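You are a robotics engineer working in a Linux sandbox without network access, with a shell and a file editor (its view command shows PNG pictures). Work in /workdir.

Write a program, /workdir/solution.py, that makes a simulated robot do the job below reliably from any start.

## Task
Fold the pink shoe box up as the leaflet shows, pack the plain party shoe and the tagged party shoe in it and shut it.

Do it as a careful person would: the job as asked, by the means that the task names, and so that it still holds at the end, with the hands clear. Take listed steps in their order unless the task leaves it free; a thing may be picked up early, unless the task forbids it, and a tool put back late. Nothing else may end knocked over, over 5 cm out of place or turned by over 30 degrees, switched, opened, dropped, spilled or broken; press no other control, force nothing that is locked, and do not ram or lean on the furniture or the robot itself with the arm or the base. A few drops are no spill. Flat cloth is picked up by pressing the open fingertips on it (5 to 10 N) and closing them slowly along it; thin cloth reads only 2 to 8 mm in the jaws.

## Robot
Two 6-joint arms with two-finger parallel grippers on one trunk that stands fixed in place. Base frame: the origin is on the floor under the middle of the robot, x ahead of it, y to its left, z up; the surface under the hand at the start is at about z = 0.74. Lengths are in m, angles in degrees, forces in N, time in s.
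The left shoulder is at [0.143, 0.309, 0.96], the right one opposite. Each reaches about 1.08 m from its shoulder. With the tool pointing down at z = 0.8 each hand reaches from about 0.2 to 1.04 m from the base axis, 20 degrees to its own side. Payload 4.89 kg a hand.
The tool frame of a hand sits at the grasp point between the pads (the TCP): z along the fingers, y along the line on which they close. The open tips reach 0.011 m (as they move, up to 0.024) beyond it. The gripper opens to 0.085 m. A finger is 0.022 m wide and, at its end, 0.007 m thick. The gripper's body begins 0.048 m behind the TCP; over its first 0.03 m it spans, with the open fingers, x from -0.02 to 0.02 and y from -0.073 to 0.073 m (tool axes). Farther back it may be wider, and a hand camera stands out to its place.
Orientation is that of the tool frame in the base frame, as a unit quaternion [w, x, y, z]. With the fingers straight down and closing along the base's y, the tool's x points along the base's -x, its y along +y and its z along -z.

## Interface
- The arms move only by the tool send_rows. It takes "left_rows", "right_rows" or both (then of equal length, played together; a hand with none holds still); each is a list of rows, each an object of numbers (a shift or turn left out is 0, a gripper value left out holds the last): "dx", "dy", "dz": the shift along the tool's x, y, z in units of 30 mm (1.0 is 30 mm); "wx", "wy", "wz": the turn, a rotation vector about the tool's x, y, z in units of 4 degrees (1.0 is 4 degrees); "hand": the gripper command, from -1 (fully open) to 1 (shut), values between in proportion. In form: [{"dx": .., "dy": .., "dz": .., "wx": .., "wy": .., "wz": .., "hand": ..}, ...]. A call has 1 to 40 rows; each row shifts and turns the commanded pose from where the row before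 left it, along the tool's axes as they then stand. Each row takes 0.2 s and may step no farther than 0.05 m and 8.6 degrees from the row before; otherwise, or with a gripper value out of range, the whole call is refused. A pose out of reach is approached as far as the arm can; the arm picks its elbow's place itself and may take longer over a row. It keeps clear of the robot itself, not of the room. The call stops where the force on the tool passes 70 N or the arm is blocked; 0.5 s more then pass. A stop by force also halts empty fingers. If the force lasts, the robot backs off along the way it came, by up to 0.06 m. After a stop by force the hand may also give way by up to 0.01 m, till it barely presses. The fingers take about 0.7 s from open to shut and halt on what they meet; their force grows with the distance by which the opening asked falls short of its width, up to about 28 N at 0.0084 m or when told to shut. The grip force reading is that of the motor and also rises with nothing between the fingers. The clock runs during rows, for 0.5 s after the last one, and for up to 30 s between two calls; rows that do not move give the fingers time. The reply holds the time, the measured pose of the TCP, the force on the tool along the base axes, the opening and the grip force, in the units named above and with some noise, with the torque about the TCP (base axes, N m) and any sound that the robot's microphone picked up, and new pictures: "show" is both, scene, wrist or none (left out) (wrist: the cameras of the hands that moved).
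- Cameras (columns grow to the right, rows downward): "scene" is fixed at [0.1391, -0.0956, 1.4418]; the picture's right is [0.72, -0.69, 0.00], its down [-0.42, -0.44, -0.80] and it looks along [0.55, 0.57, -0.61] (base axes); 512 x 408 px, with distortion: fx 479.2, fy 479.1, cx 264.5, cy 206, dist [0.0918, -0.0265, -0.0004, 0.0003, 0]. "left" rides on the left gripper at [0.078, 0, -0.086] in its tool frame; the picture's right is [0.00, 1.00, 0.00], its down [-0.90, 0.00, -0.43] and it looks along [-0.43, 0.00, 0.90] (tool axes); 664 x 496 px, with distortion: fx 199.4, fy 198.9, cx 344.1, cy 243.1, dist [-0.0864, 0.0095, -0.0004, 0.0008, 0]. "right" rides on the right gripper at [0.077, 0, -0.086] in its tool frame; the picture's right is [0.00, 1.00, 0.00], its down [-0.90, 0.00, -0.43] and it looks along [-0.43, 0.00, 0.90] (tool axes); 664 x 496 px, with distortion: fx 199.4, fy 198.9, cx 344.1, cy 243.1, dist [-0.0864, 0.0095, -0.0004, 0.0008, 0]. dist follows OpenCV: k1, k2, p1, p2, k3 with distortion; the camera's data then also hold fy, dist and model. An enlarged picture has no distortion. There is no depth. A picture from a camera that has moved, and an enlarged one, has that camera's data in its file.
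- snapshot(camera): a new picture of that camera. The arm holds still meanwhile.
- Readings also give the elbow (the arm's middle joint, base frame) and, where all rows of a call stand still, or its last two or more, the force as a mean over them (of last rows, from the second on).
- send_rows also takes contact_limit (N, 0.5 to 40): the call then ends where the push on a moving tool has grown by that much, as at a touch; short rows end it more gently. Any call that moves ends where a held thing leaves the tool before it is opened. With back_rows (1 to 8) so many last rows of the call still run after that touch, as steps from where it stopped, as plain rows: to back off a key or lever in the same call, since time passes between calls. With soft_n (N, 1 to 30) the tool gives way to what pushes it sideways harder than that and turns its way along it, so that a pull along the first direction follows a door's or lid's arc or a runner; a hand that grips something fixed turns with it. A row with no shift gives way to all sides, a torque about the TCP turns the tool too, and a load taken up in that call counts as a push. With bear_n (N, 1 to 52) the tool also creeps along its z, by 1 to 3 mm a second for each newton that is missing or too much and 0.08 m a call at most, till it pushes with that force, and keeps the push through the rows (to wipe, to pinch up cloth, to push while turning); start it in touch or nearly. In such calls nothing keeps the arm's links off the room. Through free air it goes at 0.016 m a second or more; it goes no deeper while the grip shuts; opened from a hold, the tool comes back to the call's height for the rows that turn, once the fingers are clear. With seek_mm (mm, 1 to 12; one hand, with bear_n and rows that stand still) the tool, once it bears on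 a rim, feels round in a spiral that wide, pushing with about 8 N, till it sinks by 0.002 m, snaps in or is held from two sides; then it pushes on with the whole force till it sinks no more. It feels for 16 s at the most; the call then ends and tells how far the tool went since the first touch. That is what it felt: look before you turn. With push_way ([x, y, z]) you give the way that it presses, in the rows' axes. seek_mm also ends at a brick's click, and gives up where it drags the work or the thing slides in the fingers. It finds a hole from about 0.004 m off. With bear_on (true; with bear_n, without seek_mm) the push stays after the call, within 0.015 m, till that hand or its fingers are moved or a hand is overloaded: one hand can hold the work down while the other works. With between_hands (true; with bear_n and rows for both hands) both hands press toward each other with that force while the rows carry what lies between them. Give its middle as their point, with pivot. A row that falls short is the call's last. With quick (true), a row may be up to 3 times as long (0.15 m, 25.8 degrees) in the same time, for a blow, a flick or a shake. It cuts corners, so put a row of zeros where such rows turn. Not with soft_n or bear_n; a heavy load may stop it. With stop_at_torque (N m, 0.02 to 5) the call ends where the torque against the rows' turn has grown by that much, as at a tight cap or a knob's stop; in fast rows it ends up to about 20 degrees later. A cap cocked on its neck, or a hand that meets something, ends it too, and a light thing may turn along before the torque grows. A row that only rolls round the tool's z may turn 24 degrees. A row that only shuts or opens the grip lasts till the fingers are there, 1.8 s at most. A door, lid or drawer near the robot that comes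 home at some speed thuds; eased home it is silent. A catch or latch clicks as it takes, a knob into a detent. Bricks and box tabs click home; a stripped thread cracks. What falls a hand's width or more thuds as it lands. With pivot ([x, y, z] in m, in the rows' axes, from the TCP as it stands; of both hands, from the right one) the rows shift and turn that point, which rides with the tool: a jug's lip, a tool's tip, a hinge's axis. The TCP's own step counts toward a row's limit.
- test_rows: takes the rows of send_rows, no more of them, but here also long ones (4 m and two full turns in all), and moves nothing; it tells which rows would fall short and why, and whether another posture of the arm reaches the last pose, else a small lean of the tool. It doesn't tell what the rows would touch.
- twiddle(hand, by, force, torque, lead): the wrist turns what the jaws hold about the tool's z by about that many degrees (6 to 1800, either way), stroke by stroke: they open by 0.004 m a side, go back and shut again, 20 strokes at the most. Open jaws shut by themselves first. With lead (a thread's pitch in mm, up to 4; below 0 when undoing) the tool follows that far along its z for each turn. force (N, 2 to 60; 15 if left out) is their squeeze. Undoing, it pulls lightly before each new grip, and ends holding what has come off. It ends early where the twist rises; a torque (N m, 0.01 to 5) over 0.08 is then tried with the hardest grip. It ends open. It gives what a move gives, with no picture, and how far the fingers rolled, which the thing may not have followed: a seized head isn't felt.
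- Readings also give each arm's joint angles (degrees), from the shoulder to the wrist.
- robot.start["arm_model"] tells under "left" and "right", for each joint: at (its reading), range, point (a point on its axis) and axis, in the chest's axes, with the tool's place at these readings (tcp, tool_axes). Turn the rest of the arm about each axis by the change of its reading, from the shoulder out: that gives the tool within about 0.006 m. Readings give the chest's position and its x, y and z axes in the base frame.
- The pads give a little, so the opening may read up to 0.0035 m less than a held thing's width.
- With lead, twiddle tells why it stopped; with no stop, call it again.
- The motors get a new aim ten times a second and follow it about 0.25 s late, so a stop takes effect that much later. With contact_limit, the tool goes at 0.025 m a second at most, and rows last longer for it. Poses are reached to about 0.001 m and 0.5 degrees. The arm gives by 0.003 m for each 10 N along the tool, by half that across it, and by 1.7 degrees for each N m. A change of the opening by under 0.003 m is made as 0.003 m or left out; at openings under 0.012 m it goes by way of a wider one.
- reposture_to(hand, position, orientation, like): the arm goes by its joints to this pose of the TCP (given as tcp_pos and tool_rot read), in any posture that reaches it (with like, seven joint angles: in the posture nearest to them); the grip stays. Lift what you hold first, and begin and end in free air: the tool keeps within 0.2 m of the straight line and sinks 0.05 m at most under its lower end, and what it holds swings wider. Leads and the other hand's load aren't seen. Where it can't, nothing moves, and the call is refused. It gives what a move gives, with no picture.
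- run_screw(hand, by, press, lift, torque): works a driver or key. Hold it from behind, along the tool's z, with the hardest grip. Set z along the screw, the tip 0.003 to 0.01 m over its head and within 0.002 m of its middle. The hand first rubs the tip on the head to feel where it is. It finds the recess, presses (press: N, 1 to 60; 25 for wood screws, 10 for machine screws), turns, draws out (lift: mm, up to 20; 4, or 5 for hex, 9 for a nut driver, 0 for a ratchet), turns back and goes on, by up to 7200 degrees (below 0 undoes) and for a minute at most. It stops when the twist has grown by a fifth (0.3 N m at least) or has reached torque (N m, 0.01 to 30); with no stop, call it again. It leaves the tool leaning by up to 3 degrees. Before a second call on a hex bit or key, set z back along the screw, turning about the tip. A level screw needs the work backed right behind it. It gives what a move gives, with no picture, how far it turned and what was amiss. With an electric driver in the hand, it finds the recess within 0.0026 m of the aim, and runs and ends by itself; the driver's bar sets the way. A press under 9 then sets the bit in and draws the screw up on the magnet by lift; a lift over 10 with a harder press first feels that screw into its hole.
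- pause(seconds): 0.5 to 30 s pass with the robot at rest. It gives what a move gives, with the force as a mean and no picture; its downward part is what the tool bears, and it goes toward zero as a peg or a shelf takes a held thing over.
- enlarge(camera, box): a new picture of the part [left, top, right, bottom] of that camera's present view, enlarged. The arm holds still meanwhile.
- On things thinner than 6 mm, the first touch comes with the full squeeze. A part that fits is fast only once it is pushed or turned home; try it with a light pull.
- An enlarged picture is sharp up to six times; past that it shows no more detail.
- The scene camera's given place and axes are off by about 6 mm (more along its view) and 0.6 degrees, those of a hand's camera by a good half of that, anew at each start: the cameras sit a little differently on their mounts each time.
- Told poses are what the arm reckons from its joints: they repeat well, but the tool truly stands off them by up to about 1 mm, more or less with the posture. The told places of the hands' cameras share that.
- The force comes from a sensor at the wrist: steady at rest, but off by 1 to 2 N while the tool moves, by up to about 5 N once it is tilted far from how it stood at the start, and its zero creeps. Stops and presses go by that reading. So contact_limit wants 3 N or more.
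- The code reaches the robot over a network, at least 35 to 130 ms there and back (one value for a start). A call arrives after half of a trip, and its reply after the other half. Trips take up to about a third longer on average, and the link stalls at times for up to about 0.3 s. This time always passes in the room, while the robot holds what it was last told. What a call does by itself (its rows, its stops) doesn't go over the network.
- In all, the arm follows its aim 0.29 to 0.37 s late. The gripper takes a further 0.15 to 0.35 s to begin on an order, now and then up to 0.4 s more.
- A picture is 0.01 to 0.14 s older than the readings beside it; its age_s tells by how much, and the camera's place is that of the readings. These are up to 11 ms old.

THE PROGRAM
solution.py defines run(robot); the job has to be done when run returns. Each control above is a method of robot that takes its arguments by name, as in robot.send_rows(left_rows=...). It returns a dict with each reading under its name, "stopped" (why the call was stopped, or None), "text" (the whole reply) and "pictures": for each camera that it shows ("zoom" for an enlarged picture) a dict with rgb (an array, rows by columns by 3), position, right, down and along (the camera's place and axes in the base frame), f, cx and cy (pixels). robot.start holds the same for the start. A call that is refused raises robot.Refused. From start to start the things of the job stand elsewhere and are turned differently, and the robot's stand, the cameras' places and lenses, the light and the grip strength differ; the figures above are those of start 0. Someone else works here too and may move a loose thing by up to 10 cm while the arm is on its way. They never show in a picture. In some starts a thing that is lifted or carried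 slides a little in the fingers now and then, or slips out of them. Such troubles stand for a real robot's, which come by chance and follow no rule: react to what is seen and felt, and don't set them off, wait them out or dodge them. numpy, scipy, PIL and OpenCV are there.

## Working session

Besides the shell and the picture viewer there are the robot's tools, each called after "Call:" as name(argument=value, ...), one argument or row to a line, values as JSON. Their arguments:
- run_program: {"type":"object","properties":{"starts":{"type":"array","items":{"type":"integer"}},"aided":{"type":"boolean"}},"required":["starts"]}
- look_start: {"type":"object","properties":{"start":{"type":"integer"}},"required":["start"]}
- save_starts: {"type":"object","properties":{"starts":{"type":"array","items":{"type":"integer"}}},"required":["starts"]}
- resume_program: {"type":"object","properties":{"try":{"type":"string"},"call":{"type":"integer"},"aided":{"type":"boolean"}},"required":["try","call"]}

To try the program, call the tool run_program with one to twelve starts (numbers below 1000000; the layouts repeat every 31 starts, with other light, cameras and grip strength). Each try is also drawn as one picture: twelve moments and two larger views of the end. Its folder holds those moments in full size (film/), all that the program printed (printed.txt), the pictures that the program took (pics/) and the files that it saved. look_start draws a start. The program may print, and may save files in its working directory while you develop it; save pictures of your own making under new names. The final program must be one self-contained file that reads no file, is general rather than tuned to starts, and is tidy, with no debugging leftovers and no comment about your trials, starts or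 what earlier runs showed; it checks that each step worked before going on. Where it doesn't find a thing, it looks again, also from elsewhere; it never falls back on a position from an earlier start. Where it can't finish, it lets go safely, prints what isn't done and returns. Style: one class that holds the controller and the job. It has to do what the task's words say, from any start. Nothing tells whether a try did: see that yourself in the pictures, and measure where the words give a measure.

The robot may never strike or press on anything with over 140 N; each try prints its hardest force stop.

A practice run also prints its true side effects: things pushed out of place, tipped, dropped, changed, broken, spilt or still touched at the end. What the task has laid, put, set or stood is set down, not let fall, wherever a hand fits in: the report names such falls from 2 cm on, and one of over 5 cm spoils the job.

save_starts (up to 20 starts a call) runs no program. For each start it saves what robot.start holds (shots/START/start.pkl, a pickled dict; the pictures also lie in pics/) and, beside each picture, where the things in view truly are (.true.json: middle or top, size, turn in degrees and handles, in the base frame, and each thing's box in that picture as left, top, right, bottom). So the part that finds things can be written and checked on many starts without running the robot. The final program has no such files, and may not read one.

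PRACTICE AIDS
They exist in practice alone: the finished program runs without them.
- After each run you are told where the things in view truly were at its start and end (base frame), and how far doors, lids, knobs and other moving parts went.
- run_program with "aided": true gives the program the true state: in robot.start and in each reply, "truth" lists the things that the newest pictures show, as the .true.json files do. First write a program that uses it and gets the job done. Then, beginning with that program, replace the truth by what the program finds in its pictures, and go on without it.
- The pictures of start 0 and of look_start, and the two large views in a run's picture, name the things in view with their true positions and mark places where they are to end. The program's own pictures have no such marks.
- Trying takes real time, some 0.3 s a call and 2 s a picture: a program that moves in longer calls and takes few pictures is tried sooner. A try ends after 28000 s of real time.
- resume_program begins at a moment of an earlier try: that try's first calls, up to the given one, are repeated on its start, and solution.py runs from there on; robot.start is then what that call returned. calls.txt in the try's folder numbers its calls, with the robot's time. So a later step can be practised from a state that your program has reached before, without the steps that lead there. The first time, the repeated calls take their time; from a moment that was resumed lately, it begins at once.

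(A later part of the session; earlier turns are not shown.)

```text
truly, at the end (base frame, m): pink shoe box right wall top middle [0.591, -0.135, 0.805], turned to 90.3 degrees (shut 90.0, open 0.0); pink shoe box left wall top middle [0.672, 0.059, 0.805], turned to 88.5 degrees (shut 90.0, open 0.0); pink shoe box right lid wing middle [0.592, -0.127, 0.779], turned to 87.9 degrees (shut 90.0, open 0.0); pink shoe box left lid wing middle [0.668, 0.053, 0.779], turned to 87.9 degrees (shut 90.0, open 0.0); pink shoe box right outer wall middle [0.589, -0.138, 0.773], turned to 89.6 degrees (shut 90.0, open 0.0); pink shoe box right inner wall middle [0.592, -0.132, 0.773], turned to 90.1 degrees (shut 90.0, open 0.0); pink shoe box left outer wall middle [0.673, 0.062, 0.773], turned to 89.6 degrees (shut 90.0, open 0.0); pink shoe box left inner wall middle [0.671, 0.056, 0.774], turned to 91.9 degrees (shut 90.0, open 0.0); pink shoe box lid middle [0.631, -0.038, 0.803], turned to 90.1 degrees (shut 90.0, open 0.0); pink shoe box tuck flap middle [0.57, -0.012, 0.773], turned to 89.6 degrees (shut 90.0, open 0.0); pink shoe box front wall middle [0.567, -0.011, 0.773], turned to 89.1 degrees (shut 90.0, open 0.0); pink shoe box back wall middle [0.694, -0.064, 0.773], turned to 91.2 degrees (shut 90.0, open 0.0); steel shank middle [0.557, -0.524, 0.779], turned 135.0 degrees; leather sole middle [0.474, -0.552, 0.782], turned 135.0 degrees
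truly, parts that move: pink shoe box front wall turns from 90 (shut) to 0 (open) degrees: 0 at the start, 0 to 153.1 on the way, 89.1 at the end; pink shoe box left front ear turns from 90 (shut) to 0 (open) degrees: -0 at the start, -52.3 to 158.9 on the way, 89.6 at the end; pink shoe box right inner wall turns from 90 (shut) to 0 (open) degrees: 0 at the start, 0 to 123.7 on the way, 90.1 at the end; pink shoe box right front ear turns from 90 (shut) to 0 (open) degrees: -0 at the start, -52.3 to 157.4 on the way, 89.6 at the end; pink shoe box right back ear turns from 90 (shut) to 0 (open) degrees: 0 at the start, -61.3 to 155.2 on the way, 89.6 at the end; pink shoe box right wall top turns from 90 (shut) to 0 (open) degrees: 0 at the start, 0 to 94.9 on the way, 90.3 at the end; pink shoe box right lid wing turns from 90 (shut) to 0 (open) degrees: 0 at the start, -0.1 to 94.8 on the way, 87.9 at the end; pink shoe box left outer wall turns from 90 (shut) to 0 (open) degrees: 0 at the start, 0 to 90.5 on the way, 89.6 at the end
The box is folded, packed and shut.

start 421: the program ran to its end; ended at 783 s after 358 calls; force stops 0; side effects: none; picture: runs/121_start421/film.png
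truly, at the start (base frame, m): pink shoe box middle [0.704, -0.004, 0.741], turned -126.0 degrees; plain party shoe middle [1.043, 0.02, 0.76], turned -62.0 degrees; pink shoe box inside top [0.708, -0.006, 0.743], turned -126.0 degrees; tagged party shoe middle [0.706, -0.328, 0.76], turned -57.0 degrees; pink shoe box right inner wall middle [0.581, -0.173, 0.741], turned to 0.0 degrees (shut 90.0, open 0.0); pink shoe box front wall middle [0.623, 0.056, 0.741], turned to 0.0 degrees (shut 90.0, open 0.0); pink shoe box right wall top middle [0.601, -0.145, 0.741], turned to 0.0 degrees (shut 90.0, open 0.0); pink shoe box left front ear middle [0.704, 0.165, 0.741], turned to -0.0 degrees (shut 90.0, open 0.0); pink shoe box right outer wall middle [0.622, -0.117, 0.741], turned to 0.0 degrees (shut 90.0, open 0.0); pink shoe box right back ear middle [0.704, -0.172, 0.741], turned to 0.0 degrees (shut 90.0, open 0.0); steel shank middle [0.592, -0.489, 0.779], turned 135.0 degrees; leather sole middle [0.509, -0.516, 0.782], turned 135.0 degrees; pink shoe box right front ear middle [0.544, -0.055, 0.741], turned to -0.0 degrees (shut 90.0, open 0.0); sole rest middle [0.527, -0.499, 0.77], turned 135.0 degrees; pink shoe box left outer wall middle [0.787, 0.109, 0.741], turned to 0.0 degrees (shut 90.0, open 0.0); pink shoe box right lid wing middle [0.796, -0.22, 0.741], turned to 0.0 degrees (shut 90.0, open 0.0)
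truly, at the end (base frame, m): pink shoe box right wall top middle [0.568, -0.142, 0.805], turned to 87.4 degrees (shut 90.0, open 0.0); pink shoe box left wall top middle [0.65, 0.052, 0.805], turned to 85.0 degrees (shut 90.0, open 0.0); pink shoe box right lid wing middle [0.57, -0.134, 0.779], turned to 89.0 degrees (shut 90.0, open 0.0); pink shoe box left lid wing middle [0.646, 0.046, 0.779], turned to 87.9 degrees (shut 90.0, open 0.0); pink shoe box right outer wall middle [0.567, -0.145, 0.773], turned to 89.6 degrees (shut 90.0, open 0.0); pink shoe box right inner wall middle [0.57, -0.138, 0.774], turned to 91.9 degrees (shut 90.0, open 0.0); pink shoe box left outer wall middle [0.651, 0.055, 0.773], turned to 89.6 degrees (shut 90.0, open 0.0); pink shoe box left inner wall middle [0.648, 0.049, 0.774], turned to 95.4 degrees (shut 90.0, open 0.0); pink shoe box lid middle [0.609, -0.045, 0.803], turned to 90.3 degrees (shut 90.0, open 0.0); pink shoe box tuck flap middle [0.548, -0.019, 0.773], turned to 89.4 degrees (shut 90.0, open 0.0); pink shoe box front wall middle [0.545, -0.018, 0.773], turned to 89.1 degrees (shut 90.0, open 0.0); pink shoe box back wall middle [0.672, -0.071, 0.773], turned to 91.2 degrees (shut 90.0, open 0.0); steel shank middle [0.592, -0.489, 0.779], turned 135.0 degrees; leather sole middle [0.509, -0.516, 0.782], turned 135.0 degrees; sole rest middle [0.527, -0.499, 0.77], turned 135.0 degrees
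truly, parts that move: pink shoe box right inner wall turns from 90 (shut) to 0 (open) degrees: 0 at the start, 0 to 110.9 on the way, 91.9 at the end; pink shoe box front wall turns from 90 (shut) to 0 (open) degrees: 0 at the start, 0 to 150.6 on the way, 89.1 at the end; pink shoe box right wall top turns from 90 (shut) to 0 (open) degrees: 0 at the start, 0 to 89.6 on the way, 87.4 at the end; pink shoe box left front ear turns from 90 (shut) to 0 (open) degrees: -0 at the start, -43.5 to 159.3 on the way, 89.6 at the end; pink shoe box right outer wall turns from 90 (shut) to 0 (open) degrees: 0 at the start, 0 to 91 on the way, 89.6 at the end; pink shoe box right back ear turns from 90 (shut) to 0 (open) degrees: 0 at the start, -67.6 to 154.3 on the way, 89.6 at the end; pink shoe box right front ear turns from 90 (shut) to 0 (open) degrees: -0 at the start, -43.5 to 156 on the way, 89.6 at the end; pink shoe box left outer wall turns from 90 (shut) to 0 (open) degrees: 0 at the start, 0 to 90.5 on the way, 89.6 at the end
The box is folded, packed and shut.

start 422: the program ran to its end; ended at 701 s after 304 calls; force stops 0; side effects: none; picture: runs/121_start422/film.png
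truly, at the start (base frame, m): pink shoe box middle [0.659, -0.015, 0.741], turned -136.0 degrees; plain party shoe middle [0.993, 0.033, 0.76], turned -48.0 degrees; pink shoe box inside top [0.662, -0.018, 0.743], turned -136.0 degrees; tagged party shoe middle [0.654, -0.319, 0.76], turned -45.0 degrees; pink shoe box left front ear middle [0.689, 0.151, 0.741], turned to -0.0 degrees (shut 90.0, open 0.0); pink shoe box left inner wall middle [0.81, 0.13, 0.741], turned to 0.0 degrees (shut 90.0, open 0.0); pink shoe box left wall top middle [0.785, 0.106, 0.741], turned to 0.0 degrees (shut 90.0, open 0.0); pink shoe box right back ear middle [0.63, -0.181, 0.741], turned to 0.0 degrees (shut 90.0, open 0.0); pink shoe box left outer wall middle [0.76, 0.082, 0.741], turned to 0.0 degrees (shut 90.0, open 0.0); pink shoe box right lid wing middle [0.712, -0.244, 0.741], turned to 0.0 degrees (shut 90.0, open 0.0); pink shoe box right inner wall middle [0.509, -0.16, 0.741], turned to 0.0 degrees (shut 90.0, open 0.0); pink shoe box right wall top middle [0.533, -0.136, 0.741], turned to 0.0 degrees (shut 90.0, open 0.0); pink shoe box right outer wall middle [0.559, -0.112, 0.741], turned to 0.0 degrees (shut 90.0, open 0.0); pink shoe box front wall middle [0.59, 0.057, 0.741], turned to 0.0 degrees (shut 90.0, open 0.0); pink shoe box back wall middle [0.729, -0.087, 0.741], turned to -0.0 degrees (shut 90.0, open 0.0); pink shoe box lid middle [0.798, -0.159, 0.741], turned to -0.0 degrees (shut 90.0, open 0.0)
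truly, at the end (base frame, m): pink shoe box right wall top middle [0.603, -0.115, 0.805], turned to 86.0 degrees (shut 90.0, open 0.0); pink shoe box left wall top middle [0.686, 0.078, 0.805], turned to 86.5 degrees (shut 90.0, open 0.0); pink shoe box right lid wing middle [0.605, -0.108, 0.779], turned to 88.3 degrees (shut 90.0, open 0.0); pink shoe box left lid wing middle [0.682, 0.072, 0.779], turned to 87.9 degrees (shut 90.0, open 0.0); pink shoe box right outer wall middle [0.602, -0.118, 0.773], turned to 89.6 degrees (shut 90.0, open 0.0); pink shoe box right inner wall middle [0.605, -0.112, 0.774], turned to 94.0 degrees (shut 90.0, open 0.0); pink shoe box left outer wall middle [0.687, 0.081, 0.773], turned to 89.6 degrees (shut 90.0, open 0.0); pink shoe box left inner wall middle [0.684, 0.075, 0.774], turned to 93.9 degrees (shut 90.0, open 0.0); pink shoe box lid middle [0.645, -0.018, 0.803], turned to 90.1 degrees (shut 90.0, open 0.0); pink shoe box tuck flap middle [0.583, 0.008, 0.773], turned to 89.6 degrees (shut 90.0, open 0.0); pink shoe box front wall middle [0.581, 0.009, 0.773], turned to 89.2 degrees (shut 90.0, open 0.0); pink shoe box back wall middle [0.707, -0.045, 0.773], turned to 91.2 degrees (shut 90.0, open 0.0); steel shank middle [0.557, -0.524, 0.779], turned 135.0 degrees
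truly, parts that move: pink shoe box left front ear turns from 90 (shut) to 0 (open) degrees: -0 at the start, -49.3 to 157.6 on the way, 89.6 at the end; pink shoe box left inner wall turns from 90 (shut) to 0 (open) degrees: 0 at the start, 0 to 134.2 on the way, 93.9 at the end; pink shoe box left wall top turns from 90 (shut) to 0 (open) degrees: 0 at the start, -0.7 to 91.1 on the way, 86.5 at the end; pink shoe box right back ear turns from 90 (shut) to 0 (open) degrees: 0 at the start, -62 to 155.9 on the way, 89.6 at the end; pink shoe box left outer wall turns from 90 (shut) to 0 (open) degrees: 0 at the start, 0 to 90.6 on the way, 89.6 at the end; pink shoe box right lid wing turns from 90 (shut) to 0 (open) degrees: 0 at the start, -0.2 to 94.5 on the way, 88.3 at the end; pink shoe box right inner wall turns from 90 (shut) to 0 (open) degrees: 0 at the start, 0 to 126.6 on the way, 94 at the end; pink shoe box right wall top turns from 90 (shut) to 0 (open) degrees: 0 at the start, 0 to 90.6 on the way, 86 at the end
The box is folded, packed and shut.

start 423: the program ran to its end; ended at 907 s after 417 calls; force stops 0; side effects: none; picture: runs/121_start423/film.png
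truly, at the start (base frame, m): pink shoe box middle [0.372, 0.426, 0.741], turned -67.0 degrees; plain party shoe middle [0.619, 0.697, 0.76], turned 2.0 degrees; pink shoe box inside top [0.375, 0.427, 0.743], turned -67.0 degrees; tagged party shoe middle [0.578, 0.189, 0.76], turned 2.0 degrees; leather sole middle [0.625, -0.105, 0.782], turned 180.0 degrees; steel shank middle [0.665, -0.027, 0.779], turned 180.0 degrees; sole rest middle [0.625, -0.08, 0.77], turned -180.0 degrees; unsoled court shoe middle [0.625, -0.229, 0.83], turned -180.0 degrees; pink shoe box back wall middle [0.464, 0.465, 0.741], turned to -0.0 degrees (shut 90.0, open 0.0); pink shoe box left back ear middle [0.41, 0.59, 0.741], turned to 0.0 degrees (shut 90.0, open 0.0); pink shoe box left outer wall middle [0.317, 0.555, 0.741], turned to 0.0 degrees (shut 90.0, open 0.0); pink shoe box left wall top middle [0.303, 0.587, 0.741], turned to 0.0 degrees (shut 90.0, open 0.0); pink shoe box left lid wing middle [0.51, 0.616, 0.741], turned to 0.0 degrees (shut 90.0, open 0.0); pink shoe box lid middle [0.555, 0.504, 0.741], turned to -0.0 degrees (shut 90.0, open 0.0); pink shoe box left inner wall middle [0.29, 0.618, 0.741], turned to 0.0 degrees (shut 90.0, open 0.0); pink shoe box front wall middle [0.28, 0.386, 0.741], turned to 0.0 degrees (shut 90.0, open 0.0)
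truly, at the end (base frame, m): pink shoe box middle [0.559, 0.209, 0.741], turned -57.0 degrees; plain party shoe middle [0.586, 0.23, 0.763], turned -50.0 degrees; pink shoe box inside top [0.563, 0.211, 0.743], turned -57.0 degrees; tagged party shoe middle [0.524, 0.189, 0.763], turned 119.0 degrees; pink shoe box right lid wing middle [0.635, 0.132, 0.861], turned to 68.2 degrees (shut 90.0, open 0.0); pink shoe box tuck flap middle [0.554, 0.205, 0.942], turned to 43.3 degrees (shut 90.0, open 0.0); pink shoe box left lid wing middle [0.52, 0.315, 0.862], turned to 54.9 degrees (shut 90.0, open 0.0); pink shoe box right wall top middle [0.616, 0.12, 0.805], turned to 87.4 degrees (shut 90.0, open 0.0); pink shoe box lid middle [0.596, 0.232, 0.867], turned to 19.9 degrees (shut 90.0, open 0.0); pink shoe box left wall top middle [0.502, 0.297, 0.805], turned to 88.9 degrees (shut 90.0, open 0.0); pink shoe box right outer wall middle [0.618, 0.118, 0.773], turned to 89.6 degrees (shut 90.0, open 0.0); pink shoe box right inner wall middle [0.614, 0.124, 0.774], turned to 91.9 degrees (shut 90.0, open 0.0); pink shoe box left front ear middle [0.47, 0.276, 0.772], turned to 89.6 degrees (shut 90.0, open 0.0); pink shoe box left outer wall middle [0.5, 0.3, 0.773], turned to 89.6 degrees (shut 90.0, open 0.0); pink shoe box left inner wall middle [0.504, 0.294, 0.774], turned to 90.5 degrees (shut 90.0, open 0.0); steel shank middle [0.665, -0.027, 0.779], turned 180.0 degrees
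truly, parts that move: pink shoe box back wall turns from 90 (shut) to 0 (open) degrees: -0 at the start, -0.2 to 153.8 on the way, 91.2 at the end; pink shoe box left back ear turns from 90 (shut) to 0 (open) degrees: 0 at the start, -49.9 to 156.2 on the way, 89.6 at the end; pink shoe box left outer wall turns from 90 (shut) to 0 (open) degrees: 0 at the start, -0.1 to 90.5 on the way, 89.6 at the end; pink shoe box left wall top turns from 90 (shut) to 0 (open) degrees: 0 at the start, -0.8 to 91.1 on the way, 88.9 at the end; pink shoe box left lid wing turns from 90 (shut) to 0 (open) degrees: 0 at the start, -0.4 to 94.8 on the way, 54.9 at the end; pink shoe box lid turns from 90 (shut) to 0 (open) degrees: -0 at the start, -0.7 to 44 on the way, 19.9 at the end; pink shoe box left inner wall turns from 90 (shut) to 0 (open) degrees: 0 at the start, 0 to 131.8 on the way, 90.5 at the end; pink shoe box front wall turns from 90 (shut) to 0 (open) degrees: 0 at the start, 0 to 151.7 on the way, 89.8 at the end
Stopped: the lid is not shut. Not done: shutting the lid.

start 424: the program ran to its end; ended at 711 s after 334 calls; force stops 0; side effects: none; picture: runs/121_start424/film.png
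truly, at the start (base frame, m): pink shoe box middle [0.682, -0.166, 0.741], turned -128.0 degrees; plain party shoe middle [0.994, -0.123, 0.76], turned -44.0 degrees; pink shoe box inside top [0.686, -0.168, 0.743], turned -128.0 degrees; tagged party shoe middle [0.669, -0.492, 0.76], turned -51.0 degrees; pink shoe box right inner wall middle [0.554, -0.331, 0.741], turned to 0.0 degrees (shut 90.0, open 0.0); pink shoe box left front ear middle [0.687, 0.003, 0.741], turned to -0.0 degrees (shut 90.0, open 0.0); pink shoe box right wall top middle [0.575, -0.304, 0.741], turned to 0.0 degrees (shut 90.0, open 0.0); pink shoe box front wall middle [0.603, -0.104, 0.741], turned to 0.0 degrees (shut 90.0, open 0.0); pink shoe box right outer wall middle [0.597, -0.276, 0.741], turned to 0.0 degrees (shut 90.0, open 0.0); pink shoe box right front ear middle [0.521, -0.213, 0.741], turned to -0.0 degrees (shut 90.0, open 0.0); pink shoe box right back ear middle [0.678, -0.334, 0.741], turned to 0.0 degrees (shut 90.0, open 0.0); pink shoe box left outer wall middle [0.768, -0.055, 0.741], turned to 0.0 degrees (shut 90.0, open 0.0); pink shoe box left wall top middle [0.79, -0.027, 0.741], turned to 0.0 degrees (shut 90.0, open 0.0); pink shoe box left inner wall middle [0.811, 0.0, 0.741], turned to 0.0 degrees (shut 90.0, open 0.0); leather sole middle [0.474, -0.693, 0.782], turned 135.0 degrees; steel shank middle [0.557, -0.666, 0.779], turned 135.0 degrees
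truly, at the end (base frame, m): pink shoe box middle [0.693, -0.074, 0.741], turned -132.0 degrees; plain party shoe middle [0.72, -0.096, 0.763], turned -124.0 degrees; pink shoe box inside top [0.696, -0.077, 0.743], turned -132.0 degrees; tagged party shoe middle [0.669, -0.492, 0.76], turned -51.0 degrees; pink shoe box right lid wing middle [0.665, -0.211, 0.874], turned to 0.2 degrees (shut 90.0, open 0.0); pink shoe box tuck flap middle [0.745, -0.121, 0.967], turned to 0.9 degrees (shut 90.0, open 0.0); pink shoe box left lid wing middle [0.826, -0.031, 0.874], turned to 0.5 degrees (shut 90.0, open 0.0); pink shoe box right wall top middle [0.623, -0.153, 0.805], turned to 86.7 degrees (shut 90.0, open 0.0); pink shoe box left wall top middle [0.764, 0.004, 0.805], turned to 87.7 degrees (shut 90.0, open 0.0); pink shoe box lid middle [0.745, -0.121, 0.872], turned to 0.2 degrees (shut 90.0, open 0.0); pink shoe box right outer wall middle [0.621, -0.155, 0.773], turned to 89.6 degrees (shut 90.0, open 0.0); pink shoe box left front ear middle [0.735, 0.029, 0.772], turned to 89.6 degrees (shut 90.0, open 0.0); pink shoe box right inner wall middle [0.626, -0.15, 0.774], turned to 92.7 degrees (shut 90.0, open 0.0); pink shoe box left outer wall middle [0.766, 0.006, 0.773], turned to 89.6 degrees (shut 90.0, open 0.0); pink shoe box left inner wall middle [0.761, 0.001, 0.774], turned to 91.7 degrees (shut 90.0, open 0.0); pink shoe box front wall middle [0.642, -0.028, 0.773], turned to 89.7 degrees (shut 90.0, open 0.0)
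truly, parts that move: pink shoe box right inner wall turns from 90 (shut) to 0 (open) degrees: 0 at the start, 0 to 126.3 on the way, 92.7 at the end; pink shoe box left front ear turns from 90 (shut) to 0 (open) degrees: -0 at the start, -50.1 to 160.3 on the way, 89.6 at the end; pink shoe box right wall top turns from 90 (shut) to 0 (open) degrees: 0 at the start, 0 to 88.7 on the way, 86.7 at the end; pink shoe box front wall turns from 90 (shut) to 0 (open) degrees: 0 at the start, 0 to 152.4 on the way, 89.7 at the end; pink shoe box right outer wall turns from 90 (shut) to 0 (open) degrees: 0 at the start, -0.1 to 90.5 on the way, 89.6 at the end; pink shoe box right front ear turns from 90 (shut) to 0 (open) degrees: -0 at the start, -50.1 to 151 on the way, 89.6 at the end; pink shoe box right back ear turns from 90 (shut) to 0 (open) degrees: 0 at the start, -66.9 to 156.4 on the way, 89.6 at the end; pink shoe box left outer wall turns from 90 (shut) to 0 (open) degrees: 0 at the start, 0 to 90.6 on the way, 89.6 at the end
Stopped: a shoe cannot be found. Not done: packing the shoes, shutting the lid.

start 425: the program ran to its end; ended at 725 s after 318 calls; force stops 0; side effects: none; picture: runs/121_start425/film.png
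truly, at the start (base frame, m): pink shoe box middle [0.641, -0.012, 0.741], turned -116.0 degrees; plain party shoe middle [0.952, 0.031, 0.76], turned -40.0 degrees; pink shoe box inside top [0.644, -0.013, 0.743], turned -116.0 degrees; tagged party shoe middle [0.544, -0.31, 0.76], turned -61.0 degrees; pink shoe box left front ear middle [0.611, 0.154, 0.741], turned to -0.0 degrees (shut 90.0, open 0.0); pink shoe box front wall middle [0.551, 0.032, 0.741], turned to 0.0 degrees (shut 90.0, open 0.0); pink shoe box left outer wall middle [0.702, 0.115, 0.741], turned to 0.0 degrees (shut 90.0, open 0.0); pink shoe box left wall top middle [0.717, 0.146, 0.741], turned to 0.0 degrees (shut 90.0, open 0.0); pink shoe box left inner wall middle [0.732, 0.177, 0.741], turned to 0.0 degrees (shut 90.0, open 0.0); steel shank middle [0.486, -0.524, 0.779], turned 135.0 degrees; pink shoe box right inner wall middle [0.55, -0.2, 0.741], turned to 0.0 degrees (shut 90.0, open 0.0); pink shoe box right back ear middle [0.671, -0.177, 0.741], turned to 0.0 degrees (shut 90.0, open 0.0); pink shoe box right wall top middle [0.565, -0.169, 0.741], turned to 0.0 degrees (shut 90.0, open 0.0); pink shoe box right lid wing middle [0.77, -0.208, 0.741], turned to 0.0 degrees (shut 90.0, open 0.0); leaflet middle [0.933, -0.329, 0.873], turned -133.0 degrees; pink shoe box right outer wall middle [0.58, -0.138, 0.741], turned to 0.0 degrees (shut 90.0, open 0.0)
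truly, at the end (base frame, m): pink shoe box right wall top middle [0.58, -0.125, 0.805], turned to 84.5 degrees (shut 90.0, open 0.0); pink shoe box left wall top middle [0.662, 0.068, 0.805], turned to 85.0 degrees (shut 90.0, open 0.0); pink shoe box right lid wing middle [0.582, -0.117, 0.779], turned to 88.9 degrees (shut 90.0, open 0.0); pink shoe box left lid wing middle [0.659, 0.062, 0.779], turned to 88.1 degrees (shut 90.0, open 0.0); pink shoe box right outer wall middle [0.578, -0.128, 0.773], turned to 89.6 degrees (shut 90.0, open 0.0); pink shoe box right inner wall middle [0.581, -0.122, 0.774], turned to 94.9 degrees (shut 90.0, open 0.0); pink shoe box left outer wall middle [0.664, 0.071, 0.773], turned to 89.6 degrees (shut 90.0, open 0.0); pink shoe box left inner wall middle [0.661, 0.065, 0.774], turned to 95.2 degrees (shut 90.0, open 0.0); pink shoe box lid middle [0.621, -0.028, 0.803], turned to 90.2 degrees (shut 90.0, open 0.0); pink shoe box tuck flap middle [0.56, -0.002, 0.773], turned to 89.4 degrees (shut 90.0, open 0.0); pink shoe box front wall middle [0.557, -0.001, 0.773], turned to 89.2 degrees (shut 90.0, open 0.0); steel shank middle [0.486, -0.524, 0.779], turned 135.0 degrees; leaflet middle [0.933, -0.329, 0.873], turned -133.0 degrees
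truly, parts that move: pink shoe box left front ear turns from 90 (shut) to 0 (open) degrees: -0 at the start, -46.6 to 159.2 on the way, 89.6 at the end; pink shoe box front wall turns from 90 (shut) to 0 (open) degrees: 0 at the start, 0 to 151.5 on the way, 89.2 at the end; pink shoe box left outer wall turns from 90 (shut) to 0 (open) degrees: 0 at the start, 0 to 90.5 on the way, 89.6 at the end; pink shoe box left wall top turns from 90 (shut) to 0 (open) degrees: 0 at the start, -0.8 to 89.4 on the way, 85 at the end; pink shoe box left inner wall turns from 90 (shut) to 0 (open) degrees: 0 at the start, 0 to 129.8 on the way, 95.2 at the end; pink shoe box right inner wall turns from 90 (shut) to 0 (open) degrees: 0 at the start, 0 to 125.1 on the way, 94.9 at the end; pink shoe box right back ear turns from 90 (shut) to 0 (open) degrees: 0 at the start, -61.6 to 154.2 on the way, 89.6 at the end; pink shoe box right wall top turns from 90 (shut) to 0 (open) degrees: 0 at the start, 0 to 88.5 on the way, 84.5 at the end
The box is folded, packed and shut.

start 426: the program ran to its end; ended at 755 s after 328 calls; force stops 0; side effects: none; picture: runs/121_start426/film.png
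truly, at the start (base frame, m): pink shoe box middle [0.607, -0.049, 0.741], turned -131.0 degrees; plain party shoe middle [0.951, -0.077, 0.76], turned -49.0 degrees; pink shoe box inside top [0.61, -0.051, 0.743], turned -131.0 degrees; tagged party shoe middle [0.625, -0.38, 0.76], turned -27.0 degrees; pink shoe box left front ear middle [0.622, 0.119, 0.741], turned to -0.0 degrees (shut 90.0, open 0.0); pink shoe box front wall middle [0.532, 0.017, 0.741], turned to 0.0 degrees (shut 90.0, open 0.0); pink shoe box left outer wall middle [0.699, 0.057, 0.741], turned to 0.0 degrees (shut 90.0, open 0.0); pink shoe box left wall top middle [0.722, 0.083, 0.741], turned to 0.0 degrees (shut 90.0, open 0.0); leaflet middle [0.896, -0.443, 0.873], turned -134.0 degrees; pink shoe box left inner wall middle [0.745, 0.109, 0.741], turned to 0.0 degrees (shut 90.0, open 0.0); pink shoe box right lid wing middle [0.68, -0.272, 0.741], turned to 0.0 degrees (shut 90.0, open 0.0); pink shoe box right back ear middle [0.593, -0.216, 0.741], turned to 0.0 degrees (shut 90.0, open 0.0); pink shoe box right front ear middle [0.443, -0.086, 0.741], turned to -0.0 degrees (shut 90.0, open 0.0); pink shoe box tuck flap middle [0.829, -0.242, 0.741], turned to -0.0 degrees (shut 90.0, open 0.0); pink shoe box lid middle [0.758, -0.18, 0.741], turned to -0.0 degrees (shut 90.0, open 0.0); pink shoe box left back ear middle [0.771, -0.011, 0.741], turned to 0.0 degrees (shut 90.0, open 0.0)
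truly, at the end (base frame, m): pink shoe box right wall top middle [0.581, -0.14, 0.805], turned to 87.8 degrees (shut 90.0, open 0.0); pink shoe box left wall top middle [0.664, 0.054, 0.805], turned to 86.1 degrees (shut 90.0, open 0.0); pink shoe box right lid wing middle [0.583, -0.132, 0.779], turned to 88.4 degrees (shut 90.0, open 0.0); pink shoe box left lid wing middle [0.66, 0.047, 0.779], turned to 87.9 degrees (shut 90.0, open 0.0); pink shoe box right outer wall middle [0.58, -0.143, 0.773], turned to 89.6 degrees (shut 90.0, open 0.0); pink shoe box right inner wall middle [0.583, -0.137, 0.774], turned to 92.2 degrees (shut 90.0, open 0.0); pink shoe box left outer wall middle [0.665, 0.057, 0.773], turned to 89.6 degrees (shut 90.0, open 0.0); pink shoe box left inner wall middle [0.663, 0.051, 0.774], turned to 94.2 degrees (shut 90.0, open 0.0); pink shoe box lid middle [0.623, -0.043, 0.803], turned to 90.0 degrees (shut 90.0, open 0.0); pink shoe box tuck flap middle [0.562, -0.017, 0.774], turned to 89.6 degrees (shut 90.0, open 0.0); pink shoe box front wall middle [0.559, -0.016, 0.773], turned to 89.2 degrees (shut 90.0, open 0.0); pink shoe box back wall middle [0.686, -0.07, 0.773], turned to 91.1 degrees (shut 90.0, open 0.0)
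truly, parts that move: pink shoe box left front ear turns from 90 (shut) to 0 (open) degrees: -0 at the start, -53.2 to 160.2 on the way, 89.6 at the end; pink shoe box front wall turns from 90 (shut) to 0 (open) degrees: 0 at the start, 0 to 153.3 on the way, 89.2 at the end; pink shoe box left outer wall turns from 90 (shut) to 0 (open) degrees: 0 at the start, -0.1 to 90.5 on the way, 89.6 at the end; pink shoe box left wall top turns from 90 (shut) to 0 (open) degrees: 0 at the start, -0.7 to 91.3 on the way, 86.1 at the end; pink shoe box left inner wall turns from 90 (shut) to 0 (open) degrees: 0 at the start, 0 to 133.3 on the way, 94.2 at the end; pink shoe box right lid wing turns from 90 (shut) to 0 (open) degrees: 0 at the start, -0.4 to 94.9 on the way, 88.4 at the end; pink shoe box right back ear turns from 90 (shut) to 0 (open) degrees: 0 at the start, -60.1 to 154.8 on the way, 89.6 at the end; pink shoe box right front ear turns from 90 (shut) to 0 (open) degrees: -0 at the start, -53.2 to 158.4 on the way, 89.6 at the end
The box is folded, packed and shut.
```

```bash
cd /workdir; ls; ls runs/121_start423 runs/121_start424; cat runs/121_start423/printed.txt; cat runs/121_start424/printed.txt
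```

```text
dev
old
pics
runs
shots
solution.py
start0
runs/121_start423:
calls.txt
film
film.png
pics
printed.txt
solution.py

runs/121_start424:
calls.txt
film
film.png
pics
printed.txt
solution.py
Stopped: the lid is not shut. Not done: shutting the lid.
Stopped: a shoe cannot be found. Not done: packing the shoes, shutting the lid.
```

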